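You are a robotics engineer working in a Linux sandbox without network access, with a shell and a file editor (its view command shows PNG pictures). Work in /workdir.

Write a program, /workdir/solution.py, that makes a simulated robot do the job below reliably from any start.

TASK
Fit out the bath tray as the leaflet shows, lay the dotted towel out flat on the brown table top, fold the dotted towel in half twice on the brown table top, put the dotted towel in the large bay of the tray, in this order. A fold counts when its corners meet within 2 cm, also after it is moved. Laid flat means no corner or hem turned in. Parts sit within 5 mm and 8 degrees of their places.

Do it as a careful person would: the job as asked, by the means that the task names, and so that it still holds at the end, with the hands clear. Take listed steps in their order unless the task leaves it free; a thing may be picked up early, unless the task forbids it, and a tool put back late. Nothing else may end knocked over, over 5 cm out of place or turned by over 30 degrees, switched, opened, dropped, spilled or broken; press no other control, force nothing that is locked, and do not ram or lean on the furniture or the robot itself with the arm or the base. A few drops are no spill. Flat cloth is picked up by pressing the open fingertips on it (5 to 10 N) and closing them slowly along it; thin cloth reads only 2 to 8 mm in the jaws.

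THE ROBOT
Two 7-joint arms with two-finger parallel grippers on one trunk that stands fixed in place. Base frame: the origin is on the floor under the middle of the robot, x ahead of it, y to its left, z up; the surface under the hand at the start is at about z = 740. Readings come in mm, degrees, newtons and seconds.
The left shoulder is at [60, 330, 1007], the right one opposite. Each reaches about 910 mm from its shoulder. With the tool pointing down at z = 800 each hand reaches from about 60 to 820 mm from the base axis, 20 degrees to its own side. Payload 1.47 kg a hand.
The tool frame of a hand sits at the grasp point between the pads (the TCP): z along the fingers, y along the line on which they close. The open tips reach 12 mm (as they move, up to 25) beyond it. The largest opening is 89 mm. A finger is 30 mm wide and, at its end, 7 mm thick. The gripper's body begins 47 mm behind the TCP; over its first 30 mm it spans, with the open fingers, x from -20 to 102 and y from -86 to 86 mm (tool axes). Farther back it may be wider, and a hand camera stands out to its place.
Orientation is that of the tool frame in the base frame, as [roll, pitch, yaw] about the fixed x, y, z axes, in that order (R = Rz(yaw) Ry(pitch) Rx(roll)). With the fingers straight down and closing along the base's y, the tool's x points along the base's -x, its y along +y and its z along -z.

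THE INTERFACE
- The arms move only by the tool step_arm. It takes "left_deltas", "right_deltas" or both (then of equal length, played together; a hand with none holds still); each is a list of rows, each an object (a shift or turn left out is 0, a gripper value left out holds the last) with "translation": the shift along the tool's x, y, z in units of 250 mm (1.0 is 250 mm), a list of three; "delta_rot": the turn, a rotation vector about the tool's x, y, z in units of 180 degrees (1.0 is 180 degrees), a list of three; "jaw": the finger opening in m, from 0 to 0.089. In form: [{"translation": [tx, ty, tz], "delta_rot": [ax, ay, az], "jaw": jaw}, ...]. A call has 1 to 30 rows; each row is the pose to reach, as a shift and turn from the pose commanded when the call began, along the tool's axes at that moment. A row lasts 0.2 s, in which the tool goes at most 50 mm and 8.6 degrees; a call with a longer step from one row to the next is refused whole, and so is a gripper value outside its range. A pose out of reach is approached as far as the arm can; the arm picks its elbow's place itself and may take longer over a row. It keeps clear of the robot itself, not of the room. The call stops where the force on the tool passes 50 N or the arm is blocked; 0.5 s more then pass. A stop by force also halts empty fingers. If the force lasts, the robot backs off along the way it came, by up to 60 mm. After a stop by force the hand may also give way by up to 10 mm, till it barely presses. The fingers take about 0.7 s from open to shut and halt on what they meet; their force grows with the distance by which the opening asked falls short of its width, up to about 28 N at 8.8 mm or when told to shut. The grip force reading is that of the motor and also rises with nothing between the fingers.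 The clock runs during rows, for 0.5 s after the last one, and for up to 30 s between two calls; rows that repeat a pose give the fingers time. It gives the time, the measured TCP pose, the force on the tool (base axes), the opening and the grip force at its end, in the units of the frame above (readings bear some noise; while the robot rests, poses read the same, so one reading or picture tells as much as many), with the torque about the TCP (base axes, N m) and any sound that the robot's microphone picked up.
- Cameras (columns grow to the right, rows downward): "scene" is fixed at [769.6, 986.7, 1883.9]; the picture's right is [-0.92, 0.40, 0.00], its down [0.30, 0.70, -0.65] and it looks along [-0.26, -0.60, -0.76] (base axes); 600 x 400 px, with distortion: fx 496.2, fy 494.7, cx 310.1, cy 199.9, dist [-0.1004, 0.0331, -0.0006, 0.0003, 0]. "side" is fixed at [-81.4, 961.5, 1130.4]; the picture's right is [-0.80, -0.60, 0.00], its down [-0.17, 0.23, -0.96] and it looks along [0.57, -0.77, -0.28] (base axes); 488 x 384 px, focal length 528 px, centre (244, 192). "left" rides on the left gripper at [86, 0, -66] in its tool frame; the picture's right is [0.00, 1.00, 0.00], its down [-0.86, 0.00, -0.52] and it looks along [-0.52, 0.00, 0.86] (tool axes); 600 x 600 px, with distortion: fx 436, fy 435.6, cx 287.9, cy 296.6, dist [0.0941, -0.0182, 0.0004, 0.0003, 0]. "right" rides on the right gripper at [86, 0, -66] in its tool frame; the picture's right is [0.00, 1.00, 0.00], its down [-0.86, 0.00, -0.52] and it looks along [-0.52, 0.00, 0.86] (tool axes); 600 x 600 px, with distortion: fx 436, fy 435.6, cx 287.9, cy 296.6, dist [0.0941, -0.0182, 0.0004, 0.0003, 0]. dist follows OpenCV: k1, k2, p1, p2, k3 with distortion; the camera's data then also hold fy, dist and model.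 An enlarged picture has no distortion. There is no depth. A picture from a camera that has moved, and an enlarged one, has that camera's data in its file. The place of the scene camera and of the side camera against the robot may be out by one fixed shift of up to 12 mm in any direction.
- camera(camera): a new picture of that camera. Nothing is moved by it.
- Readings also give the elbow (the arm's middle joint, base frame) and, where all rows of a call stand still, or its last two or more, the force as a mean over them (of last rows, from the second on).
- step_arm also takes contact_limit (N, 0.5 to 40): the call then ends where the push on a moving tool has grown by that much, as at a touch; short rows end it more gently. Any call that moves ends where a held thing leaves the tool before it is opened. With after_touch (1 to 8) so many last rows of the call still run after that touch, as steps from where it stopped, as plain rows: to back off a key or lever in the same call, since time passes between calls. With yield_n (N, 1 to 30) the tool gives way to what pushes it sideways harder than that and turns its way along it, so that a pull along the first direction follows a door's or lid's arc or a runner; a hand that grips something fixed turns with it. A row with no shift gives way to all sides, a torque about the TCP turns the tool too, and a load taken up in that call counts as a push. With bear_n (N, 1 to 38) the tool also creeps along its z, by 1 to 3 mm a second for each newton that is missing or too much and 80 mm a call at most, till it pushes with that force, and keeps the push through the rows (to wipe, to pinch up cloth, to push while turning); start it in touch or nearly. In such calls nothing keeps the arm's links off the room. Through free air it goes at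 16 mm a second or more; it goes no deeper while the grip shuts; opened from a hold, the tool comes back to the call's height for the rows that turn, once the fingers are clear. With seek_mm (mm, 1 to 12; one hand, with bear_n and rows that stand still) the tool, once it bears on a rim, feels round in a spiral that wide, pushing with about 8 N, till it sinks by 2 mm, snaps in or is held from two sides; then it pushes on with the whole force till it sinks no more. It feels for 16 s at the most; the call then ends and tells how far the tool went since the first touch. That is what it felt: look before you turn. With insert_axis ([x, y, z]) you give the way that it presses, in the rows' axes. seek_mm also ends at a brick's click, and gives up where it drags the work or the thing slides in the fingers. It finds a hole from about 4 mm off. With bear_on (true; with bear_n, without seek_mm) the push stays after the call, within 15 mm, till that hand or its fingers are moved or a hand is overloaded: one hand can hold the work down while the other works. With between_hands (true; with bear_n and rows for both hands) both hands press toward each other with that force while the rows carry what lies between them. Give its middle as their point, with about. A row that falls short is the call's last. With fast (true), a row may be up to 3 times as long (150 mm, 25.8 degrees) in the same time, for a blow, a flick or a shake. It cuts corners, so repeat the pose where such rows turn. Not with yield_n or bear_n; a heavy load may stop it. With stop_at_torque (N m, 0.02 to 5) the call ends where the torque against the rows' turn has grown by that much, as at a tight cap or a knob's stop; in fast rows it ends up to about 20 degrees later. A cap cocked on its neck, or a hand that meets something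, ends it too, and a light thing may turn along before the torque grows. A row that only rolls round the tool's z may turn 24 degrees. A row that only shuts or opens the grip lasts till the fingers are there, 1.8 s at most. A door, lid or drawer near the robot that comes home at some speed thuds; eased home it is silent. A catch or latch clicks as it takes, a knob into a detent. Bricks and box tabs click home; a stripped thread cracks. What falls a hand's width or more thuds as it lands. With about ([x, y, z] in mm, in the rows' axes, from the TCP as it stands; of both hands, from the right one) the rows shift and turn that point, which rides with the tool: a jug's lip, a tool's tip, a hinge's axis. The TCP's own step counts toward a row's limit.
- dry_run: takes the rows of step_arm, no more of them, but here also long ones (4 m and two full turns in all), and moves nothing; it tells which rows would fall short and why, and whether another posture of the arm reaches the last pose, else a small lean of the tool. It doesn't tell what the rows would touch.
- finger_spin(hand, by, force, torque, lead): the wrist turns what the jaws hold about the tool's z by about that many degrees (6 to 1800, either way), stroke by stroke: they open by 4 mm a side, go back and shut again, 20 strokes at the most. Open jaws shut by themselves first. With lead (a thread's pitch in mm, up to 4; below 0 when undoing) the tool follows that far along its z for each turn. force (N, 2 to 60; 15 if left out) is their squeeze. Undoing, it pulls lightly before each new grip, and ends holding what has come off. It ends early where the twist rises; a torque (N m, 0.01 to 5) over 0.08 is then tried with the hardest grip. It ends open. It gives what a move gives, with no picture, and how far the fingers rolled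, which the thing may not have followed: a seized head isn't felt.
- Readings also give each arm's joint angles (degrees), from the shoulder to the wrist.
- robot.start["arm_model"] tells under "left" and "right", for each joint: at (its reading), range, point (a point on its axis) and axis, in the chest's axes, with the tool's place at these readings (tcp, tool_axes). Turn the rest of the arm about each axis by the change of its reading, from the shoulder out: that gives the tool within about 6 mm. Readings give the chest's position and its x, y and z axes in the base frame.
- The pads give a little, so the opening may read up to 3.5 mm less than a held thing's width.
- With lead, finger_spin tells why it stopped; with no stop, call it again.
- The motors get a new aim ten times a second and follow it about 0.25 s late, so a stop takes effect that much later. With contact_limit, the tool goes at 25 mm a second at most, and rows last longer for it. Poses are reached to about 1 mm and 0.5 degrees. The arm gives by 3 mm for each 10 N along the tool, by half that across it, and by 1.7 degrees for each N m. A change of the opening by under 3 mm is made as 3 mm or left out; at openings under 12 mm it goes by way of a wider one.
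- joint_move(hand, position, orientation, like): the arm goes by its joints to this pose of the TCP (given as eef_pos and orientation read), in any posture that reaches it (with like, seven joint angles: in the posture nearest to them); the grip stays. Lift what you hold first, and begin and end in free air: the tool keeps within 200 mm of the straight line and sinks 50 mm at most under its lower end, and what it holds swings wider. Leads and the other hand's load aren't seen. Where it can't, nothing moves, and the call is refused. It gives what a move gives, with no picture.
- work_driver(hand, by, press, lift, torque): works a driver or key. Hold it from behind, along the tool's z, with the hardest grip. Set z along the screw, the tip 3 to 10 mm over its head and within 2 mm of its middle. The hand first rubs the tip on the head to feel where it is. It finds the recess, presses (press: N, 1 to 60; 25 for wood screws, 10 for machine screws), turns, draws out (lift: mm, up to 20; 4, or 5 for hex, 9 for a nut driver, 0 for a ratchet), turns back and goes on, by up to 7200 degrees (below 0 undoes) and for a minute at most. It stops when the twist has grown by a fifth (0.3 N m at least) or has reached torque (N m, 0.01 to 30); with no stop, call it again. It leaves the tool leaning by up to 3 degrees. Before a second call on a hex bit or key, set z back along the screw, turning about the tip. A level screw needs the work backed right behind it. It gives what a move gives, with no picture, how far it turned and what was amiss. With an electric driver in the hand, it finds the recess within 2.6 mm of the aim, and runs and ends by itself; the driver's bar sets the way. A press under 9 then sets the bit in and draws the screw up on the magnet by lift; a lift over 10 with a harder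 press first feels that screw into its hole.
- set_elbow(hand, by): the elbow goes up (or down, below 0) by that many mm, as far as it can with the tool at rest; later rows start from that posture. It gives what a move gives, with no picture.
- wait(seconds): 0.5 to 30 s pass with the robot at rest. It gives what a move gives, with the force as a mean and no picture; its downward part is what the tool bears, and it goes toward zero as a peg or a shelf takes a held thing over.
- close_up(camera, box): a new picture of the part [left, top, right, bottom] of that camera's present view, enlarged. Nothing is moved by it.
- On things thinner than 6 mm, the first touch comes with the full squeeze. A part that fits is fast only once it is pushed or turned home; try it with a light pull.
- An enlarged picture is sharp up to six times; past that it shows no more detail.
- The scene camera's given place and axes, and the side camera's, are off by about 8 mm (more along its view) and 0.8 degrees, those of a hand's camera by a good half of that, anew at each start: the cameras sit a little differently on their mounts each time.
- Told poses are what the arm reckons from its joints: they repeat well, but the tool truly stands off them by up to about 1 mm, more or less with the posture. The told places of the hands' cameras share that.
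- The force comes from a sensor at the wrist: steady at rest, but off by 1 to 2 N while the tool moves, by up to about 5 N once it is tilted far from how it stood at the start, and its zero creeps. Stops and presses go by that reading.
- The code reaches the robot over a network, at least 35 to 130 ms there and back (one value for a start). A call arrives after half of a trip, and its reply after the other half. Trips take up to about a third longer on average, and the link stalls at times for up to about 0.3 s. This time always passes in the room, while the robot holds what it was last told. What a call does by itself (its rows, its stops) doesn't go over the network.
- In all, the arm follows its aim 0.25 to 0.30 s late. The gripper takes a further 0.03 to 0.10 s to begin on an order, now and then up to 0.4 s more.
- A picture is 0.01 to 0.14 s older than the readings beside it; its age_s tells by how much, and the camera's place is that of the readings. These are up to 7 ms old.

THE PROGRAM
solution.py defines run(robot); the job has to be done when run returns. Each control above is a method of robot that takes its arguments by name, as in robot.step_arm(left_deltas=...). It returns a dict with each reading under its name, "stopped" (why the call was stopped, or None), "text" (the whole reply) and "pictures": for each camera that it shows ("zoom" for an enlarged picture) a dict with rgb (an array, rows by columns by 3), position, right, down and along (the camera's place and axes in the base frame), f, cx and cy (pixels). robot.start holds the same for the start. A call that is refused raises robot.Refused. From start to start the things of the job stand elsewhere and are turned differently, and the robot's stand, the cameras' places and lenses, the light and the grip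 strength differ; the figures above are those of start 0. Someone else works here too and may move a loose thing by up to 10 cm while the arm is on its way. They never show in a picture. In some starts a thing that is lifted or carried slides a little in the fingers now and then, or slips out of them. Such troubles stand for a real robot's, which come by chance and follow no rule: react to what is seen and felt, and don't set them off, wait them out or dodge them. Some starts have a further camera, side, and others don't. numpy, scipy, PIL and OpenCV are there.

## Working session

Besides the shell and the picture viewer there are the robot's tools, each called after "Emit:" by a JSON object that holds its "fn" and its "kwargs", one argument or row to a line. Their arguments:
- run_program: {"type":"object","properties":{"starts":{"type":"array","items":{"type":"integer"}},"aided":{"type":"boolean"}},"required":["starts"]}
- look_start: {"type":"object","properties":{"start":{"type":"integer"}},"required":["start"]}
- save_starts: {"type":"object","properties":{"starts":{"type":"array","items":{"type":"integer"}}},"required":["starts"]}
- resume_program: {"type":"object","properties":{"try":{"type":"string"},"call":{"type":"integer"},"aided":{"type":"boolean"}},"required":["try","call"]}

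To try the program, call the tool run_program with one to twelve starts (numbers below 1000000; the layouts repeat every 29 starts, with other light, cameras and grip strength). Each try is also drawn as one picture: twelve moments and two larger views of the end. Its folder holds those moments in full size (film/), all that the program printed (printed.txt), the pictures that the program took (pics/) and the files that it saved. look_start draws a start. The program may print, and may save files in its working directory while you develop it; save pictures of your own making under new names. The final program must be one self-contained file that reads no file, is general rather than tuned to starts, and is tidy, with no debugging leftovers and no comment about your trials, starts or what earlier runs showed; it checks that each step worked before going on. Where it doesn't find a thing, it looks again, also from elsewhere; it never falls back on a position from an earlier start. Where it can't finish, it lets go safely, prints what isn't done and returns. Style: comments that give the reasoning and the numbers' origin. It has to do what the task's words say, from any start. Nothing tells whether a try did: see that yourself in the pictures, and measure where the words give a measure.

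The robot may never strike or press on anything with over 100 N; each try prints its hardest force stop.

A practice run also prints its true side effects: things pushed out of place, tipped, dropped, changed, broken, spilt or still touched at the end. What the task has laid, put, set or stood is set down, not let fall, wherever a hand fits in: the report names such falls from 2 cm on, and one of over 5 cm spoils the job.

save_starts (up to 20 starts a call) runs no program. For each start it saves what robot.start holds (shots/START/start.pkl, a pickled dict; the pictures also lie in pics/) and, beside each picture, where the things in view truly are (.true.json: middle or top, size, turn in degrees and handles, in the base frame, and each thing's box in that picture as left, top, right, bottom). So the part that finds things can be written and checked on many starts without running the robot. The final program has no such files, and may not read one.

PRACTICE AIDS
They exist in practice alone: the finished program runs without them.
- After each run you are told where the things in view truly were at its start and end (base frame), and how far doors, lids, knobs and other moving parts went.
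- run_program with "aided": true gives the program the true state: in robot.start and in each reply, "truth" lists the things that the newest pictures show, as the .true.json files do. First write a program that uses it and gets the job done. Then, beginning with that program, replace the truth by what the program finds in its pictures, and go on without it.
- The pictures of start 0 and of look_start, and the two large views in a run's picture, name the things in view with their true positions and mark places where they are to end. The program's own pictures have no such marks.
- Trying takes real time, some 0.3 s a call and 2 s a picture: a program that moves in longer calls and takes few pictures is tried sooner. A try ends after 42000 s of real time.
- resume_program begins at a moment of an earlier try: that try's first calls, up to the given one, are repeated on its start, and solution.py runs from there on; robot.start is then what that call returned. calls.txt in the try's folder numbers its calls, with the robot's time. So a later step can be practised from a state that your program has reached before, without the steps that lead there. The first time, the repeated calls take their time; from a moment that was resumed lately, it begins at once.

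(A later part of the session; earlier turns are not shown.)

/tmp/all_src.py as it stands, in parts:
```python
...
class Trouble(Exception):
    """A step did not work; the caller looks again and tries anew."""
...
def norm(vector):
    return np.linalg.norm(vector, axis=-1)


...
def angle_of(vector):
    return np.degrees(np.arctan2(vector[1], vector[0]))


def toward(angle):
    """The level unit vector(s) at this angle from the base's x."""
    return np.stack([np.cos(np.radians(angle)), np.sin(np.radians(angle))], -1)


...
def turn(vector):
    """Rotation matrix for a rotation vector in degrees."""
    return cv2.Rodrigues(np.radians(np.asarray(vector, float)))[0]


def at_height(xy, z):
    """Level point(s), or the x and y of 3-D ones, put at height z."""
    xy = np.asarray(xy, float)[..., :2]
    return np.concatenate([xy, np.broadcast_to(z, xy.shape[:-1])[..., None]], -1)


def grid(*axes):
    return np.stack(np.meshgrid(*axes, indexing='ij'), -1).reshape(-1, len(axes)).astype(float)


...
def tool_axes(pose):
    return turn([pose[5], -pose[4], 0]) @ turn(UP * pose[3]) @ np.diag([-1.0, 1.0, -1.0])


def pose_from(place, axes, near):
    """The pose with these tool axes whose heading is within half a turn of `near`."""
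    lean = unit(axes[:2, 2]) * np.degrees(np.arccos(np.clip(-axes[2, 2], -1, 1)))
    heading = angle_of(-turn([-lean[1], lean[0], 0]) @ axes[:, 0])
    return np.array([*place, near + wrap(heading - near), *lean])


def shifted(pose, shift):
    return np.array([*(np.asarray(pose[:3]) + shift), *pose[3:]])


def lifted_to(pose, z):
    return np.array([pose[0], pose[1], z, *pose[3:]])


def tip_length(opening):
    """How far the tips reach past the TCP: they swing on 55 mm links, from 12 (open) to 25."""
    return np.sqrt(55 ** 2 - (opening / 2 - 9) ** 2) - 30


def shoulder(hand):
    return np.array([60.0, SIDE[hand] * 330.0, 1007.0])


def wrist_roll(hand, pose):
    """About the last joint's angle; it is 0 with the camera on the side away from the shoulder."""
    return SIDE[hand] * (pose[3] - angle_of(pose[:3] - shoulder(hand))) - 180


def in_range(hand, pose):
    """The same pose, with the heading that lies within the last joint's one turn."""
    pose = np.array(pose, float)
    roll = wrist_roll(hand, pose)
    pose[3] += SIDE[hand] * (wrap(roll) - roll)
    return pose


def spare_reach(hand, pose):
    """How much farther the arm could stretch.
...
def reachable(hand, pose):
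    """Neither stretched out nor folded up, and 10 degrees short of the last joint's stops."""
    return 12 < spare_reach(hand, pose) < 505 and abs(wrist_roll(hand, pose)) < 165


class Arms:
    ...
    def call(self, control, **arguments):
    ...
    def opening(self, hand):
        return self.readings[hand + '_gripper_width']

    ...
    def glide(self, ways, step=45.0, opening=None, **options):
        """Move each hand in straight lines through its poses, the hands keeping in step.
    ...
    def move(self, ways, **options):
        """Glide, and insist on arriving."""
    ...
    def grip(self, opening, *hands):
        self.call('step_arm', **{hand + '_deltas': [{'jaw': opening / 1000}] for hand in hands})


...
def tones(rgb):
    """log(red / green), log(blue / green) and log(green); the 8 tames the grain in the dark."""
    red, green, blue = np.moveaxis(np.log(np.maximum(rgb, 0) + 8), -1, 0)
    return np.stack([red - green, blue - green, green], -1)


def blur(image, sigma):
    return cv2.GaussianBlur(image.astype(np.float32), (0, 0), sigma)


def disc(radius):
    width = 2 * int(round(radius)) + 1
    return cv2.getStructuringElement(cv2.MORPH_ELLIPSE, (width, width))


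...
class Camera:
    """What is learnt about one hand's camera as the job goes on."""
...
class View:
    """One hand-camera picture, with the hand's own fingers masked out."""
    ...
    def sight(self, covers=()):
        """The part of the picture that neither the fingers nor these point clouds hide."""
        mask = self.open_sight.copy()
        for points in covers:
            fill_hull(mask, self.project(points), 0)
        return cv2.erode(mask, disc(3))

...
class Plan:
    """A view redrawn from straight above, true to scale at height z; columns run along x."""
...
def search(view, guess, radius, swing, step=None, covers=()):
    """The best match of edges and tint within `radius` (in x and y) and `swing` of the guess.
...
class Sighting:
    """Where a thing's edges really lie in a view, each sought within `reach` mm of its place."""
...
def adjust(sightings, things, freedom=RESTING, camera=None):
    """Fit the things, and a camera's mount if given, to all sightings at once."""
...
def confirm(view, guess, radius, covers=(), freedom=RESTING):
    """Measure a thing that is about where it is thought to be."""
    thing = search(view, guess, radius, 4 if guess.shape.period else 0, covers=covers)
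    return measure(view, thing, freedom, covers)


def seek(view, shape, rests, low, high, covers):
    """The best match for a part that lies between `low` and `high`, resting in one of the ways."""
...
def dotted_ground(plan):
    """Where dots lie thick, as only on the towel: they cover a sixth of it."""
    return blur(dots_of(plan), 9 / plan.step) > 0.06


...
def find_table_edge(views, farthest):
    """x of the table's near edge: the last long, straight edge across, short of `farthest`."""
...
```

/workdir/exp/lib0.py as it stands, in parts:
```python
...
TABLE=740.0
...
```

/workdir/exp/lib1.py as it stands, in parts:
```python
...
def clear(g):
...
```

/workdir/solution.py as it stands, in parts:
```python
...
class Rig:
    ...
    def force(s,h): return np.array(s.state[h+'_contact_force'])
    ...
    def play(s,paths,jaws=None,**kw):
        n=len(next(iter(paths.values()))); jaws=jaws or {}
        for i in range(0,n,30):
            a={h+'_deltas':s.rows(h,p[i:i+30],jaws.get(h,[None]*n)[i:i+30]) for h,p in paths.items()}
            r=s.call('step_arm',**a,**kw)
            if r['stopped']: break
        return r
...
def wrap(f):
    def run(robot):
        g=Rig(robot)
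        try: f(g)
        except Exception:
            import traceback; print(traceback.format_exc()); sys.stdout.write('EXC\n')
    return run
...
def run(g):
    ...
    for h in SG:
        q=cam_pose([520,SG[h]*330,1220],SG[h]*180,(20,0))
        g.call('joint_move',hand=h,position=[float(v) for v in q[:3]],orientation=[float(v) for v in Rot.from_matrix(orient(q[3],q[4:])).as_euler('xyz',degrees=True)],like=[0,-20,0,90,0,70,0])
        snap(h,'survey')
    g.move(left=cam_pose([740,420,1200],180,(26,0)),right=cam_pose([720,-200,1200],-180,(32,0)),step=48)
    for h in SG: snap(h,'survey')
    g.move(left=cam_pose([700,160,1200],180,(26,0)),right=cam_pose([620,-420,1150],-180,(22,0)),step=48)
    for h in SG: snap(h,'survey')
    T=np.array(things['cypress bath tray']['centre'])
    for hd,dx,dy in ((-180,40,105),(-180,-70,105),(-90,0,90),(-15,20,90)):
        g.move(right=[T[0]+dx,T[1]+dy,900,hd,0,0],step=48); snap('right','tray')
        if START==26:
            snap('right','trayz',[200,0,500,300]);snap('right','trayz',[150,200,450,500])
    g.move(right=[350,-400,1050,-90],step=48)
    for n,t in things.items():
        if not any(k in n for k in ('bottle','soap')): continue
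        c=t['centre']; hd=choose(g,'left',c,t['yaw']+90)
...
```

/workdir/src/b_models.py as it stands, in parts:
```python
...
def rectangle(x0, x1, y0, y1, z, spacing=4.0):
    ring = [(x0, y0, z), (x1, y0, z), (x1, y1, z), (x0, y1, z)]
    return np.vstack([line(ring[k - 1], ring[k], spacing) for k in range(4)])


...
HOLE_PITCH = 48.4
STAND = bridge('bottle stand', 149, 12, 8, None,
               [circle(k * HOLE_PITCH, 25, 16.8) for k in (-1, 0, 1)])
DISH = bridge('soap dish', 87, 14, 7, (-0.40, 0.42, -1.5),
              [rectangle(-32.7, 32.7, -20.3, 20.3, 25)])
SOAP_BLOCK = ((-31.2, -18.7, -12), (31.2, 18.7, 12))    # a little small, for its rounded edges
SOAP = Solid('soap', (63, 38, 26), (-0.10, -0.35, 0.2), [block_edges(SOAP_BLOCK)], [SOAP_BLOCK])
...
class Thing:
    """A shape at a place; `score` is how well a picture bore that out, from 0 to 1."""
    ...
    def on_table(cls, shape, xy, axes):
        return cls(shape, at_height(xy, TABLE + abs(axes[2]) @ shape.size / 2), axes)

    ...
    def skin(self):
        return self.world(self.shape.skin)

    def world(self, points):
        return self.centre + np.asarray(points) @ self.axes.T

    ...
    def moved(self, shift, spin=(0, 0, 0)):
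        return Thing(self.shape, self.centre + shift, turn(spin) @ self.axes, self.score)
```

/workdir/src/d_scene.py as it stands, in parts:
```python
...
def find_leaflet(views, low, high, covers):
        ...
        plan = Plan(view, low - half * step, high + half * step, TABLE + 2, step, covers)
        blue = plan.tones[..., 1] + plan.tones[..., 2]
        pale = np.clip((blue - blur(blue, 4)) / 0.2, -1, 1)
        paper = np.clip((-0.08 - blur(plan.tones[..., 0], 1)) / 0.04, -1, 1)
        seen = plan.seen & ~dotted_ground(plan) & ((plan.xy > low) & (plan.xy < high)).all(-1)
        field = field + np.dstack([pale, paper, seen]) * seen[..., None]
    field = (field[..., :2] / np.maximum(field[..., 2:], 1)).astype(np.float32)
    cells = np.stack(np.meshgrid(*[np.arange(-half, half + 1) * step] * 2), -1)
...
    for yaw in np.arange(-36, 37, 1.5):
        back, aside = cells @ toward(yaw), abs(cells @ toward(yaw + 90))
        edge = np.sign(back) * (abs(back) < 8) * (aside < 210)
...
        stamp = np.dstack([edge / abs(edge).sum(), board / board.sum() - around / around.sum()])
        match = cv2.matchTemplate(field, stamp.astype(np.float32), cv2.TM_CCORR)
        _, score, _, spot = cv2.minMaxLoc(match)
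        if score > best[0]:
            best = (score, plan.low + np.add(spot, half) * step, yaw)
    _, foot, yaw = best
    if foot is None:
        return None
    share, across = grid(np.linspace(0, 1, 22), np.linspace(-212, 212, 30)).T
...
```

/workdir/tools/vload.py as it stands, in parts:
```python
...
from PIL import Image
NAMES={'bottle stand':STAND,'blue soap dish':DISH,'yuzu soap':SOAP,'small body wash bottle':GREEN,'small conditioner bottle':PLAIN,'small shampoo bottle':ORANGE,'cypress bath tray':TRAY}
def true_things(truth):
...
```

View /tmp/v/a.png

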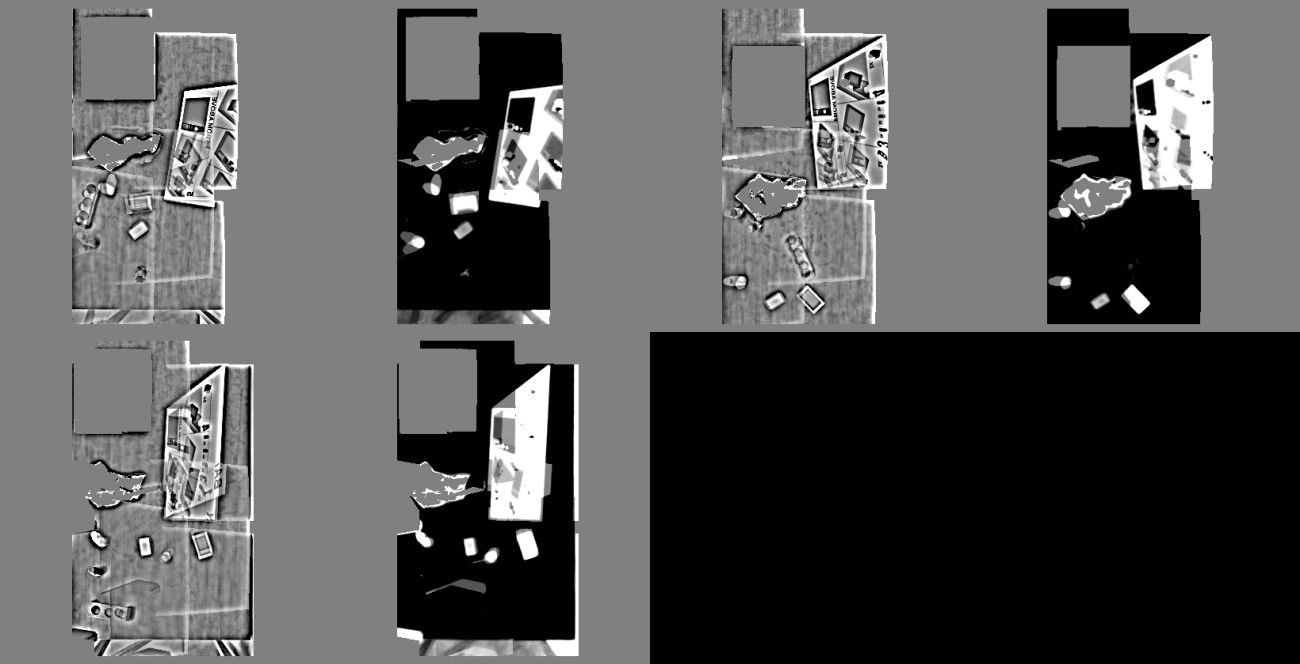

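```bash
cd /workdir; python3 - <<'E'
s=open('src/d_scene.py').read()
s=s.replace("board = (back > 0) & (back < 40) & (aside < 210)","board = (back > 0) & (back < 12) & (aside < 210)")
s=s.replace("around = (back > -12) & (back < 12) & (aside < 260) & ~board","around = (abs(back) < 12) & (aside < 260) & ~board")
s=s.replace("(1.0 * board - around) / board.sum()])","board / board.sum() - around / around.sum()])")
s=s.replace("best = (0.6, None, None)","best = (1.2, None, None)")
open('src/d_scene.py','w').write(s)
s=open('src/b_models.py').read()
s=s.replace("rectangle(-32.5, 32.5, -20, 20, 25)])","\n              rectangle(-32.7, 32.7, -20.3, 20.3, 25)])").replace("[\n              rectangle(-32.7","\n              [rectangle(-32.7").replace(", \n",",\n")
open('src/b_models.py','w').write(s)
E
python3 /tmp/t6.py | head -12
```

```text
1.91 start10 leaf ([-3.0, 6.0], -3) 
2.01 start14 leaf ([0.0, 4.0], -2) 
2.37 start17 leaf ([-4.0, -4.0], 0) 
2.34 _start2 leaf ([-4.0, 2.0], 0) 
2.02 start20 leaf ([-7.0, -7.0], 1) 
2.16 start21 leaf ([1.0, -5.0], -1) 
2.63 start23 leaf ([2.0, -1.0], 0) 
2.5 start24 leaf ([0.0, 10.0], 0) 
2.33 start26 leaf ([-2.0, -5.0], 0) 
1.63 _start4 leaf ([10.0, 3.0], 0) 
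2.39 _start7 leaf ([4.0, -10.0], 0) 
2.1 _start9 leaf ([-1.0, 3.0], 0) 
```

```bash
cd /workdir; cat > src/e_cell.py <<'E'


# ---------------------------------------------------------------------------------------------
# What stands where, and how to move and look among it
# ---------------------------------------------------------------------------------------------

PARTS = (SOAP, DISH, GREEN, ORANGE, PLAIN, STAND)   # easiest first: each one found is masked out
UPRIGHT = [np.eye(3)]

# Camera places and forward leans from which the hands see the table, well above the leaflet.
LOOKOUTS = {'left': [((520, 330, 1220), 20), ((740, 420, 1200), 26), ((700, 160, 1200), 26)],
            'right': [((520, -330, 1220), 20), ((720, -200, 1200), 32)]}
MORE_LOOKOUTS = {'left': [((430, 520, 1150), 20), ((430, 120, 1150), 20), ((760, 300, 1120), 42)],
                 'right': [((500, -60, 1150), 20), ((620, -480, 1150), 26)]}


def is_sure(thing):
    """True matches score about 0.6 by their edges and as much again by their tint."""
    return thing is not None and thing.score > (0.72 if thing.shape.tint else 0.38)


def camera_pose(hand, eye, heading, lean):
    """The pose that puts the hand's camera at `eye`."""
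    pose = np.array([*eye, heading, *lean], float)
    return in_range(hand, shifted(pose, -tool_axes(pose) @ LENS))


def hand_blocks(opening):
    """Blocks round the fingertips, fingers, knuckles, body with camera, and wrist (tool axes)."""
    tip, half = tip_length(opening), opening / 2
    return np.array([[(-15, -half - 12, tip - 40), (15, half + 12, tip)],
                     [(-18, -half - 22, tip - 50), (18, half + 22, tip - 40)],
                     [(-20, -half - 42, -110), (20, half + 42, tip - 50)],
                     [(-25, -55, -110), (102, 55, -47)],
                     [(-75, -55, -300), (60, 55, -110)]])


def clearance(pose, opening, points):
    """The least gap between the hand and these points, or between its body and the table."""
    axes, blocks = tool_axes(pose), hand_blocks(opening)
    local = (points - pose[:3]) @ axes
    outside = np.maximum(blocks[:, :1] - local, local - blocks[:, 1:])
    lowest = pose[2] + (blocks[1:] * axes[2]).min(1).sum(1).min()
    return min(norm(np.maximum(outside, 0)).min(initial=500), lowest - TABLE)


class Cell(Arms):
    """The robot with its picture of the table."""

    def __init__(self, robot):
        super().__init__(robot)
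        self.cameras = {hand: Camera() for hand in SIDE}
        self.things = {}                    # by shape, as last seen
        self.loads = {}                     # by hand: the part it holds, in the tool's axes
        self.leaflet = np.empty((0, 3))
        self.heap = np.empty((0, 3))        # points over the crumpled towel
        self.table_edge = None

    # Moving ------------------------------------------------------------------------------------

    def obstacles(self, *but):
        skins = [thing.skin for shape, thing in self.things.items() if shape not in but]
        return np.vstack([self.leaflet, *skins])

    def load_at(self, hand, pose):
        load, axes = self.loads[hand], tool_axes(pose)
        return Thing(load.shape, pose[:3] + axes @ load.centre, axes @ load.axes)

    def routes(self, start, goal):
        """Ways from one pose to another: straight, then ever higher and nearer to the robot."""
        yield [goal]
        for back, rise in itertools.product((0, 100, 200), (0, 45, 90, 150)):
            height = max(start[2], goal[2]) + rise
            first, last = lifted_to(start, height), lifted_to(goal, height)
            middle = (first[:3] + last[:3]) / 2 - [back, 0, 0]
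            detour = [np.array([*middle, *end[3:]]) for end in (first, last)] if back else []
            yield [first, *detour, last, goal]
            if detour:
                yield [*detour, goal]

    def travel(self, hand, goal, opening=None):
        """Go through free air, by the first route that keeps the hand and its load clear."""
        points = np.vstack([self.obstacles(), self.heap])
        tree = cKDTree(points)
        widest = max(self.opening(hand), opening or 0)

        def gap(pose):
            if not 2 < spare_reach(hand, pose) < 518 or abs(wrist_roll(hand, pose)) > 175:
                return -50.0
            load = tree.query(self.load_at(hand, pose).skin)[0].min() if hand in self.loads else 99
            return min(clearance(pose, widest, points), load, 20)

        start = self.pose(hand)
        enough = min(max(gap(start), 3), gap(goal)) - 2
        best = (0, None)
        for route in self.routes(start, goal):
            poses = [pose for a, b in zip([start, *route], route)
                     for pose in np.linspace(a, b, int(abs(b - a).max() / 20) + 2)[1:]]
            best = max(best, (min(map(gap, poses)), route), key=lambda pair: pair[0])
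            if best[0] >= enough:
                break
        if best[1] is None:
            raise Trouble(f'there is no clear way for the {hand} hand')
        self.move({hand: best[1]}, opening=opening)

    def park(self, hand):
        """Wait out on the arm's own side, out of the other hand's way and sight."""
        bearing = SIDE[hand] * 35
        roll = np.clip(wrist_roll(hand, self.pose(hand)), -120, 120)
        place = at_height(shoulder(hand)[:2] + 370 * toward(bearing), 1020)
        if norm(place - self.place(hand)) > 20:
            self.travel(hand, np.array([*place, bearing + SIDE[hand] * (180 + roll), 0, 0]), OPEN)

    # Looking -----------------------------------------------------------------------------------

    def look(self, hand):
        camera = self.cameras[hand]
        picture = self.call('camera', camera=hand)['pictures'][hand]
        view = View(picture, camera, self.place(hand), self.axes(hand), self.opening(hand))
        if camera.table_tones is None:
            # The upper half of the first view is mostly table, and what lies on it is paler.
            pixels = tones(blur(view.rgb[:300], 2)).reshape(-1, 3)
            camera.table_tones = np.median(pixels[pixels[:, 2] < np.quantile(pixels[:, 2], 0.7)], 0)
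        return view

    def look_from(self, hand, eye, lean):
        self.travel(hand, camera_pose(hand, eye, 180, (lean, 0)), OPEN)
        return self.look(hand)

    def look_at(self, hand, point, distance, heading, slant=31):
        """View a point from about this heading, `slant` degrees off the vertical."""
        points = np.vstack([self.obstacles(), self.heap])
        changes = grid(np.arange(-180, 180, 15), (0, -15, 15, -30), (0, 60, 120))
        for spin, tip, farther in sorted(changes, key=lambda change: abs(change) @ [1, 2, 0.5]):
            ahead = toward(heading + spin)
            way = toward(slant + tip)
            eye = point - (distance + farther) * np.array([*ahead * way[1], -way[0]])
            pose = camera_pose(hand, eye, heading + spin, ahead * (slant + tip - 31))
            if reachable(hand, pose) and clearance(pose, OPEN, points) > 20:
                self.travel(hand, pose, OPEN)
                return self.look(hand)
        raise Trouble(f'the {hand} hand cannot get a view of {np.round(point)}')

    def covers(self, shape):
        """What may hide part of this shape from a camera above."""
        top = self.things[shape].skin[:, 2].max() if shape in self.things else TABLE
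        others = [thing.skin for thing in self.things.values() if thing.shape is not shape]
        loads = [self.load_at(hand, self.pose(hand)).skin for hand in self.loads]
        return [skin for skin in others if skin[:, 2].max() > top + 3] + loads

    def recheck(self, view, shape):
        """Update a thing from this view, as it may have been moved; tells if it was found."""
        guess, covers = self.things[shape], self.covers(shape)
        thing = confirm(view, guess, 15, covers)
        if not is_sure(thing):
            swing = min(shape.period / 2, 45) if abs(guess.axes[2, 2]) > 0.99 else 45
            for radius in (130, 40):
                guess = search(view, guess, radius, swing, 1.3, covers)
            thing = confirm(view, guess, 8, covers)
        if is_sure(thing):
            self.things[shape] = thing
        return is_sure(thing)

    def spot(self, views, shape, rests):
        """Search the table in these views for a part; tells if it was found."""
        self.things.pop(shape, None)
        low, high = np.array([self.table_edge, -700]), np.array([self.table_edge + 690, 740])
        covers = self.covers(shape) + [self.leaflet] * bool(len(self.leaflet))
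        found = [seek(view, shape, rests, low, high, covers) for view in views]
        if any(map(is_sure, found)):
            self.things[shape] = max(filter(is_sure, found), key=lambda thing: thing.score)
        return shape in self.things

    def calibrate(self, hand, views, shapes):
        """Find how the camera truly sits on the hand: things stay put while the hand turns."""
        sightings = []
        for view in views:
            for shape in shapes:
                covers = self.covers(shape)
                if Sighting(view, self.things[shape], 1).share_in_sight > 0.3:
                    thing = confirm(view, self.things[shape], 30, covers)
                    if is_sure(thing):
                        sightings.append(Sighting(view, thing, 2.5, covers))
            for _ in range(2 * bool(sightings)):
                things = [self.things[shape] for shape in shapes]
                self.things.update(zip(shapes, adjust(sightings, things, camera=view.camera)))
                sightings = [Sighting(each.view, self.things[each.thing.shape], 1.2,
                                      self.covers(each.thing.shape)) for each in sightings]

    def circle_over(self, hand, point, distance):
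        """Views of one point from headings that lie far apart."""
        bearing = angle_of(point - shoulder(hand))
        return [self.look_at(hand, point, distance, bearing + SIDE[hand] * (180 + roll))
                for roll in (-140, -70, 10)]

    def survey(self):
        """Find the tray, the table's edge, the leaflet and the parts, and calibrate the cameras."""
        self.move({hand: lifted_to(self.pose(hand), 1100) for hand in SIDE}, opening=OPEN)
        views = {hand: [] for hand in SIDE}
        for hand in sorted(SIDE, key=lambda hand: SIDE[hand] * self.place(hand)[1]):
            eye, lean = LOOKOUTS[hand][0]
            pose = camera_pose(hand, eye, 180, (lean, 0))
            angles = Rotation.from_matrix(tool_axes(pose)).as_euler('xyz', degrees=True)
            # By the joints, so that both arms begin elbow up with the last joint mid-range.
            self.call('joint_move', hand=hand, position=pose[:3].tolist(),
                      orientation=angles.tolist(), like=[0, -20, 0, 90, 0, 70, 0])
        for hand in ('right', 'left'):
            views[hand] = [self.look_from(hand, *lookout) for lookout in LOOKOUTS[hand]]
        self.find_tray(views['right'])
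        tray = self.things[TRAY]
        every = views['left'] + views['right']
        nearest = tray.skin[:, 0].min()
        self.table_edge = find_table_edge(every, nearest - 20) or nearest
        self.find_leaflet(every)
        for shape in PARTS:
            self.spot(views['left'], shape, UPRIGHT)
        self.note_heap(every)

        parts = [shape for shape in PARTS if shape in self.things]
        if parts:
            handy = min((self.things[shape].centre for shape in parts),
                        key=lambda centre: norm(centre[:2] - (480, 330)))
            self.calibrate('left', views['left'] + self.circle_over('left', handy, 290), parts)
        self.park('left')
        self.calibrate('right', self.circle_over('right', tray.world([0, 80, 21]), 215), [TRAY])
        self.find_leaflet(every)
        self.note_heap(every)

    def find_tray(self, views):
        more = (self.look_from('right', *lookout) for lookout in MORE_LOOKOUTS['right'])
        for view in itertools.chain(views, more):
            tray = search(view, Thing.on_table(TRAY, view.eye, UPRIGHT[0]), 240, 180, 3)
            self.things[TRAY] = confirm(view, tray, 12)
            if is_sure(self.things[TRAY]):
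                return self.calibrate('right', [view], [TRAY])
        raise Trouble('the tray was not found')

    def find_leaflet(self, views):
        low, high = np.array([self.table_edge, -600]), np.array([self.table_edge + 690, 600])
        more = ([self.look_from(hand, *lookout) for lookout in MORE_LOOKOUTS[hand]]
                for hand in SIDE)
        for extra in itertools.chain([[]], more):
            views += extra
            leaflet = find_leaflet(views, low, high, [self.things[TRAY].skin])
            if leaflet is not None:
                self.leaflet = leaflet
                return
        raise Trouble('the leaflet was not found')

    def note_heap(self, views):
        """Mark where the crumpled towel lies: it rises to some 70 mm in its middle."""
        votes = 0
        for view in views:
            plan = Plan(view, (self.table_edge, -600), (1000, 600), TABLE + 15, 1.5, [self.leaflet])
            votes = votes + plan.seen * (dotted_ground(plan) - 0.45)
        count, labels, stats, _ = cv2.connectedComponentsWithStats((votes > 0).astype(np.uint8))
        if count > 1:
            towel = labels == 1 + stats[1:, cv2.CC_STAT_AREA].argmax()
            towel = cv2.morphologyEx(towel.astype(np.uint8), cv2.MORPH_CLOSE, disc(14))
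            depth = cv2.distanceTransform(cv2.dilate(towel, disc(3)), cv2.DIST_L2, 3)[::7, ::7]
            heights = TABLE + np.minimum(10 + 1.5 * plan.step * depth, 70)
            self.heap = at_height(plan.xy[::7, ::7], heights)[depth > 0]
E
```

```text
(no output)
```

```bash
cd /workdir; cat > src/f_parts.py <<'E'


# ---------------------------------------------------------------------------------------------
# Fitting out the tray
# ---------------------------------------------------------------------------------------------

# The leaflet's steps in its order: the part, what it goes into, where its middle then is in
# that thing's axes, and how deep it goes in.
LEAFLET_STEPS = ((STAND, TRAY, (47.1, 108, 10), 36),
                 (GREEN, STAND, (-HOLE_PITCH, 0, 20), 50),
                 (PLAIN, STAND, (0, 0, 20), 50),
                 (ORANGE, STAND, (HOLE_PITCH, 0, 20), 50),
                 (DISH, TRAY, (-78.4, 108, 10), 36),
                 (SOAP, DISH, (0, 0, 32), 6))

# How far below a part's top the fingertips go: 3 to 5 mm less than it stands proud when seated.
GRIP_DEPTH = {STAND: 11, DISH: 11, SOAP: 16, GREEN: 35, PLAIN: 35, ORANGE: 35}
HELD = (2, 2, 0.5, 0.3, 0.3, 0.5)       # how far a part may be from where the jaws took it
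LOOSE = (5, 5, 8, 4, 4, 4)              # lets a part that sits badly show it


def carried(hand, grasp, part, goal):
    """The pose at which a part, taken with this grasp, stands at the goal."""
    spin = goal.axes @ part.axes.T
    place = goal.centre + spin @ (grasp[:3] - part.centre)
    return in_range(hand, pose_from(place, spin @ tool_axes(grasp), 0))


def backed_off(pose, distance):
    return shifted(pose, -distance * tool_axes(pose)[:, 2])


def hover_over(grasp):
    """Above the grasp, with the open fingertips higher than any part."""
    pose = backed_off(grasp, 45)
    return lifted_to(pose, max(pose[2], TABLE + 135))


class Fitter:
    """Puts the six parts into the tray.

    Only the right hand reaches the tray and mostly only the left one the parts, so the left
    hand sets each part down where the right one can take it.
    """

    def __init__(self, cell):
        self.cell = cell

    # Planning ----------------------------------------------------------------------------------

    def awkwardness(self, hand, pose, shape, points):
        """A cost for having the open hand round a part at this pose; infinite if it cannot be."""
        if not (reachable(hand, pose) and reachable(hand, shifted(hover_over(pose), 70 * UP))):
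            return np.inf
        opening = shape.size[1] + 14
        gap = min(clearance(pose, opening, points), clearance(hover_over(pose), OPEN, points),
                  clearance(pose, opening, self.cell.leaflet) - 10)
        on_cloth = clearance(pose, opening, self.cell.heap) < 3
        return np.inf if gap < 2 else (3 * max(14 - gap, 0) + 25 * on_cloth
                                       + 0.08 * abs(wrist_roll(hand, pose)))

    def grasps(self, hand, part, may_lean):
        """Costs and poses for taking an upright part across its width, cheapest first."""
        shape = part.shape
        points = self.cell.obstacles(shape)
        headings = part.yaw + np.arange(0, 360, shape.period or 15)
        pitches = (0, 12, -12, 24, -24, 36, -36) if may_lean else [0]
        rolls = (0, 8, -8, 16, -16, 24, -24) if may_lean and shape.period else [0]
        offsets = (0, 24, -24) if shape is STAND else [0]
        found = []
        for heading, pitch, roll, offset in grid(headings, pitches, rolls, offsets):
            axes = turn(UP * heading) @ turn([roll, 0, 0]) @ tool_axes([0, 0, 0, 0, pitch, 0])
            pad = part.world([offset, 0, shape.size[2] / 2 - GRIP_DEPTH[shape] + 6])
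            if shape in (STAND, DISH) and may_lean:
                pad[2] -= 8         # room to spare on the table, for the higher of two tilted pads
            place = pad - axes[:, 2] * (tip_length(shape.size[1]) - 6)
            pose = in_range(hand, pose_from(place, axes, 0))
            cost = self.awkwardness(hand, pose, shape, points)
            if cost < np.inf:
                found.append((cost + abs(pitch) + 2 * abs(roll) + abs(offset) / 2, pose))
        return sorted(found, key=lambda pair: pair[0])[:12]

    def cheapest(self, hand, grasps, part, goals, points):
        """The best pair of a grasp and one of these goals, or None."""
        best = (np.inf, None)
        for (cost, grasp), goal in itertools.product(grasps, goals):
            if cost < best[0]:
                put = carried(hand, grasp, part, goal)
                cost += self.awkwardness(hand, put, part.shape, points)
                best = min(best, (cost, (grasp, goal)), key=lambda pair: pair[0])
        return best[1]

    def plan_fitting(self, part, seat, base):
        goals = [seat.moved(0, UP * spin) for spin in range(0, 360, part.shape.period or 15)]
        points = self.cell.obstacles(part.shape, base, TRAY)
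        return self.cheapest('right', self.grasps('right', part, False)[:4], part, goals, points)

    def free_places(self, shape, *hands):
        """Ways to stand a part on bare table within reach of these hands, roomiest first."""
        cell = self.cell
        points = np.vstack([cell.obstacles(shape), cell.heap])
        tree = cKDTree(points[:, :2])
        spots = grid(np.arange(max(cell.table_edge + 45, 300), 720, 15), np.arange(-240, 600, 15))
        for hand in hands:
            spots = spots[norm(spots - shoulder(hand)[:2]) < 670]
        room = np.minimum(tree.query(spots)[0], spots[:, 0] - cell.table_edge + 10)
        merit = np.minimum(room, 115) - 0.04 * norm(spots - cell.things[TRAY].centre[:2])
        for spot in spots[np.argsort(-merit)[:60]]:
            for yaw in sorted(range(-150, 181, 30), key=abs):
                place = Thing.on_table(shape, spot, turn(UP * yaw))
                outline = place.skin[:, :2]
                if tree.query(outline)[0].min() > 14 and outline[:, 0].min() > cell.table_edge + 15:
                    yield place

    def plan_hand_over(self, part, seat, base):
        points = self.cell.obstacles(part.shape)
        for hand in SIDE:
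            grasps = self.grasps(hand, part, True)
            for place in self.free_places(part.shape, hand, 'right') if grasps else ():
                plan = self.cheapest(hand, grasps, part, [place], points)
                if plan and self.plan_fitting(place, seat, base):
                    return hand, *plan
        raise Trouble(f'no hand can take the {part.shape.name} where it stands')

    # Handling ----------------------------------------------------------------------------------

    def pick(self, hand, part, grasp):
        """Look once more from just above, then take the part and lift it."""
        cell, shape = self.cell, part.shape
        cell.park(OTHER[hand])
        cell.travel(hand, hover_over(grasp), OPEN)
        if not cell.recheck(cell.look(hand), shape):
            del cell.things[shape]
            raise Trouble(f'the {shape.name} is no longer where it was')
        seen = cell.things[shape]
        if norm(seen.skin - part.skin).max() > 10:
            raise Trouble(f'the {shape.name} has moved')
        grasp, width = carried(hand, grasp, part, seen), shape.size[1]
        points = np.vstack([cell.obstacles(shape), cell.heap])
        opening = next((width + spare for spare in (30, 22) if
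                        clearance(grasp, width + spare, points) > 4), width + 14)
        cell.grip(opening, hand)
        cell.move({hand: backed_off(grasp, GRIP_DEPTH[shape] + 18)})
        if cell.glide({hand: grasp}, step=5, contact_limit=8):
            raise Trouble(f'the fingers met something on their way round the {shape.name}')
        self.align(hand, grasp)
        cell.grip(0, hand)
        if not -5 < cell.opening(hand) - width < 9:
            raise Trouble(f'the jaws did not close on the {shape.name}')
        self.note_grip(hand, cell.things.pop(shape))
        cell.move({hand: shifted(cell.pose(hand), 25 * UP)})

    def note_grip(self, hand, part):
        """The jaws centre a part between them, and square a flat-sided one to themselves."""
        axes = self.cell.axes(hand)
        if part.shape.period:
            part = part.moved(0, UP * wrap(angle_of(axes[:, 1]) - part.yaw, 90))
        centre = (part.centre - self.cell.place(hand)) @ axes
        if abs(axes[2, 1]) < 0.05:
            centre[1] = 0
        self.cell.loads[hand] = Thing(part.shape, centre, axes.T @ part.axes)

    def align(self, hand, pose):
        """Close the last millimetre: readings are ten times finer than a single move."""
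        for _ in range(4):
            miss = pose - self.cell.pose(hand)
            if norm(miss[:2]) < 0.25 and abs(miss[2]) < 0.6 and norm(miss[3:]) < 0.2:
                return
            self.cell.move({hand: pose})

    def lower(self, hand, put, slow_until=0):
        """Lower the load till it bears; gives how far above `put` that was.

        Slow rows at the end (and at a tight mouth) keep the late stop under some 12 N.
        """
        top = self.cell.place(hand)[2] - put[2]
        heights = np.unique([*np.arange(top - 1.5, top - slow_until, -1.5),
                             *np.arange(2, top - slow_until, 5), 0.5, -1, -2.5])[::-1]
        path = [shifted(put, height * UP) for height in heights]
        self.cell.play({hand: path}, [None] * len(path), contact_limit=6)
        return self.cell.place(hand)[2] - put[2]

    def let_go(self, hand, part):
        """Open a little, rise along the fingers, and note where the part should now be."""
        cell = self.cell
        if cell.opening(hand) < 8:
            raise Trouble(f'the {part.shape.name} slipped out')
        cell.grip(min(cell.opening(hand) + 16, OPEN), hand)
        del cell.loads[hand]
        cell.things[part.shape] = part
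        pose = cell.pose(hand)
        cell.move({hand: [backed_off(pose, 45), hover_over(pose)]}, step=25)

    def set_down(self, hand, place):
        cell = self.cell
        put = carried(hand, cell.pose(hand), cell.load_at(hand, cell.pose(hand)), place)
        cell.travel(hand, shifted(put, 25 * UP))
        self.lower(hand, put)
        self.let_go(hand, place)

    def insert(self, seat, base, depth):
        """Put the right hand's part into its seat, which leaves under 1 mm of play a side.

        Part and seat are measured in one picture, so what is left of the camera's error
        cancels. It is taken from over the large bay, as the part would hide its seat.
        """
        cell = self.cell
        relative = cell.things[base].local(seat.centre), cell.things[base].axes.T @ seat.axes
        put = carried('right', cell.pose('right'), cell.load_at('right', cell.pose('right')), seat)
        aside = cell.things[TRAY].axes @ [-10, -60, depth + 24]
        cell.travel('right', shifted(put, aside))
        view, pose = cell.look('right'), cell.pose('right')
        part = confirm(view, cell.load_at('right', pose), 5, freedom=HELD)
        if not cell.recheck(view, base):
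            raise Trouble(f'the {base.name} is no longer where it was')
        holder = cell.things[base]
        seat = Thing(part.shape, holder.world(relative[0]), holder.axes @ relative[1])
        put = carried('right', pose, part, seat)
        mouth = (depth + 3) * UP
        cell.move({'right': [shifted(put, mouth + 15 * UP), shifted(put, mouth)]})
        nudges = [size * toward(angle) for size in (1.1, 2.2) for angle in range(0, 360, 60)]
        for nudge in at_height([(0, 0), *nudges], 0):
            self.align('right', shifted(put, mouth + nudge))
            if self.lower('right', shifted(put, nudge), 7) < 3:
                return self.let_go('right', seat.moved(nudge))
            cell.move({'right': shifted(put, mouth + nudge)})
        raise Trouble(f'the {part.shape.name} does not go in')

    # The steps ---------------------------------------------------------------------------------

    def is_seated(self, seat):
        """Judge from a fresh picture; the task allows 5 mm and 8 degrees."""
        cell = self.cell
        view = cell.look_at('right', at_height(seat.centre, TABLE + 56), 190, 180)
        part = confirm(view, cell.things[seat.shape], 8, cell.covers(seat.shape), LOOSE)
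        return (is_sure(part) and norm(part.centre - seat.centre) < 4.5
                and part.axes[2, 2] > np.cos(np.radians(5)) and cell.recheck(view, seat.shape))

    def find(self, shape):
        cell = self.cell
        for lookouts, hand in itertools.product((LOOKOUTS, MORE_LOOKOUTS), SIDE):
            cell.park(OTHER[hand])
            views = [cell.look_from(hand, *lookout) for lookout in lookouts[hand]]
            if cell.spot(views, shape, UPRIGHT):
                return
        raise Trouble(f'the {shape.name} was not found')

    def advance(self, shape, base, place, depth):
        """Do the next thing for this part; tells if it is now in its seat."""
        cell = self.cell
        if shape not in cell.things:
            self.find(shape)
        part, holder = cell.things[shape], cell.things[base]
        seat = Thing(shape, holder.world(place), holder.axes)
        plan = self.plan_fitting(part, seat, base)
        if plan:
            self.pick('right', part, plan[0])
            self.insert(plan[1], base, depth)
            holder = cell.things[base]
            cell.things[shape].axes = holder.axes
            return self.is_seated(Thing(shape, holder.world(place), holder.axes))
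        hand, grasp, spot = self.plan_hand_over(part, seat, base)
        self.pick(hand, part, grasp)
        self.set_down(hand, spot)
        return False

    def recover(self):
        """Empty the hands and lift them clear."""
        cell = self.cell
        for hand in SIDE:
            if hand in cell.loads and cell.opening(hand) > 8:
                self.set_down(hand, next(self.free_places(cell.loads[hand].shape, hand)))
            cell.loads.pop(hand, None)
            if cell.place(hand)[2] < TABLE + 130:
                cell.grip(min(cell.opening(hand) + 14, OPEN), hand)
                cell.glide({hand: hover_over(cell.pose(hand))})

    def fit_out(self):
        for step in LEAFLET_STEPS:
            for _ in range(8):
                try:
                    if self.advance(*step):
                        break
                except Trouble as trouble:
                    print(f'Trying again: {trouble}.')
                    self.recover()
            else:
                raise Trouble(f'the {step[0].name} is not in its place')
E
cat > src/z_run.py <<'E'


def run(robot):
    cell = Cell(robot)
    try:
        cell.survey()
        Fitter(cell).fit_out()
    except Trouble as trouble:
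        print(f'Not done: {trouble}.')
E
cat > tools/dev.py <<'E'

# ---- development logging (never part of the final file)
import os as _os, sys as _sys, time as _time, pickle as _pickle, traceback as _tb
START = int(_os.getcwd().split('start')[-1].split('_')[0]) if 'start' in _os.getcwd() else 0
_log = open('log.txt', 'w', buffering=1); _D = dict(n=0, truth=None, t0=_time.time(), t=0, views=0, cell=None)
np.set_printoptions(precision=1, suppress=True, linewidth=250)
_NAMES = {'bottle stand': STAND, 'blue soap dish': DISH, 'yuzu soap': SOAP, 'small body wash bottle': GREEN, 'small conditioner bottle': PLAIN, 'small shampoo bottle': ORANGE, 'cypress bath tray': TRAY}
def _s(a):
    if isinstance(a, Thing): return f'<{a.shape.name} {_s(a.centre)} y{a.yaw:.1f} t{np.degrees(np.arccos(np.clip(a.axes[2,2],-1,1))):.1f} s{a.score:.2f}>'
    if isinstance(a, (Solid, Bottle)): return a.name
    if isinstance(a, View): return f'view{a.number}'
    if isinstance(a, np.ndarray): return f'array{a.shape}' if a.size > 24 else _s(a.tolist())
    if isinstance(a, (list, tuple)): return '[' + ','.join(_s(x) for x in a) + ']'
    if isinstance(a, dict): return '{' + ','.join(f'{_s(k)}:{_s(v)}' for k, v in a.items()) + '}'
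    if isinstance(a, (float, np.floating)): return f'{a:.1f}'
    return str(a)[:300] if not isinstance(a, str) else a
def print(*a): _log.write(f'[{_D["n"]} {_D["t"]:.0f}s {_time.time()-_D["t0"]:.0f}r] ' + ' '.join(_s(x) for x in a) + '\n')
def true(name):
    for t in _D['truth'] or ():
        if t['name'] == name or _NAMES.get(t['name']) is name: return t
def _tr(shape):
    t = true(shape)
    return f"true{_s(t['centre'])} y{t['yaw']+90} t{t['tilt']}" if t else ''
def _wrap(owner, name, after=None, quiet=False):
    f = getattr(owner, name)
    def g(self, *a, **k):
        if not quiet: print('>', name, *a, *([k] if k else []))
        r = f(self, *a, **k)
        if after: after(self, r, *a, **k)
        return r
    setattr(owner, name, g)
def _called(self, r, control, **k):
    _D['n'] += 1; _D['t'] = r.get('time_s', _D['t']); _D['cell'] = self
    if r.get('truth'): _D['truth'] = r['truth']
    if control != 'camera':
        hs = [h for h in SIDE if h + '_deltas' in k or k.get('hand') == h]
        print('  .', control[:5], *[f"{h[0]}{len(k.get(h+'_deltas',[]))} {_s(self.pose(h))} F{_s(self.force(h))} w{self.opening(h)} g{self.readings[h+'_finger_force']:.0f} q{[round(v) for v in self.readings[h+'_joint angles']]}".replace(', ', ',') for h in hs])
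        for h in getattr(self, 'loads', ()):
            t = true(self.loads[h].shape)
            if t: print('  . load off', (np.array(t['centre']) - self.load_at(h, self.pose(h)).centre) @ self.axes(h), 'tilt', t['tilt'])
    if r.get('stopped'): print('  . stopped:', r['stopped'][:110])
def _looked(self, v, hand):
    v.number = _D['views']; _D['views'] += 1
    _os.makedirs('views', exist_ok=True)
    pic = dict(v.picture); pic['rgb'] = cv2.imencode('.png', pic['rgb'])[1]
    _pickle.dump(dict(pic=pic, hand=hand, pos=self.place(hand), rot=self.axes(hand), w=self.opening(hand), mount=v.camera.mount, tones=v.camera.table_tones, truth=_D['truth'], n=_D['n'],
                      things={k.name: (t.centre, t.axes) for k, t in self.things.items()}, loads={h: (t.shape.name, t.centre, t.axes) for h, t in self.loads.items()}), open(f'views/{v.number}.pkl', 'wb'))
    print('  look', hand, v)
def save_state(cell):
    _pickle.dump(dict(cams={h: (c.mount, c.table_tones) for h, c in cell.cameras.items()}, things={k.name: (t.centre, t.axes) for k, t in cell.things.items()}, leaflet=cell.leaflet, heap=cell.heap, edge=cell.table_edge), open('state.pkl', 'wb'))
def load_state(cell, f):
    s = _pickle.load(open(f, 'rb')); by = {k.name: k for k in _NAMES.values()}
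    for h, (m, t) in s['cams'].items(): cell.cameras[h].mount, cell.cameras[h].table_tones = m, t
    cell.things = {by[n]: Thing(by[n], *v) for n, v in s['things'].items()}; cell.leaflet, cell.heap, cell.table_edge = s['leaflet'], s['heap'], s['edge']
_wrap(Arms, 'call', _called, True); _wrap(Cell, 'look', _looked, True)
_wrap(Cell, 'recheck', lambda s, r, v, k: print('  recheck', r, s.things[k], _tr(k)), True)
_wrap(Cell, 'spot', lambda s, r, v, k, rests: print('  spot', k, s.things.get(k), _tr(k)), True)
_wrap(Cell, 'survey', lambda s, r: (save_state(s), print('surveyed', {h: c.mount for h, c in s.cameras.items()}, 'edge', s.table_edge, 'leaflet', s.leaflet[[0, 29], :2], *[f'\n      {_s(t)} {_tr(k)}' for k, t in s.things.items()])))
for _n in ('pick', 'set_down', 'insert', 'find', 'recover'): _wrap(Fitter, _n)
_wrap(Fitter, 'lower', lambda s, r, *a: print('  lowered to', r), True)
_wrap(Fitter, 'fit_out', lambda s, r: (save_state(s.cell), print('FITTED')), True)
_wrap(Fitter, 'is_seated', lambda s, r, seat: print('SEATED' if r else 'NOT SEATED', seat, _tr(seat.shape)), True)
_confirm = confirm
def confirm(view, guess, radius, covers=(), freedom=RESTING):
    t = _confirm(view, guess, radius, covers, freedom)
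    if freedom is not RESTING: print('  confirm', view, t, 'shift', t.centre - guess.centre, _tr(t.shape))
    return t
#HOOKS
_run = run
def run(robot):
    _D['truth'] = robot.start.get('truth')
    try: _run(robot)
    except Exception: print(_tb.format_exc()); _sys.stdout.write('EXC\n')
    print('END')
E
cat > tools/build.sh <<'E'
#!/bin/sh
# build.sh final | build.sh dev [experiment.py ...]
cd /workdir; mode=$1; shift
if [ "$mode" = final ]; then cat src/[a-z]_*.py > solution.py; else cat src/[a-z]_*.py "$@" tools/dev.py > solution.py; fi
python3 -m py_compile solution.py && wc -l solution.py
E
chmod +x tools/build.sh; tools/build.sh dev; df -h /workdir | tail -1; du -sh runs
```

```text
1319 solution.py
/dev/vda        252G  2.1G   80G   3% /
513M	runs
```

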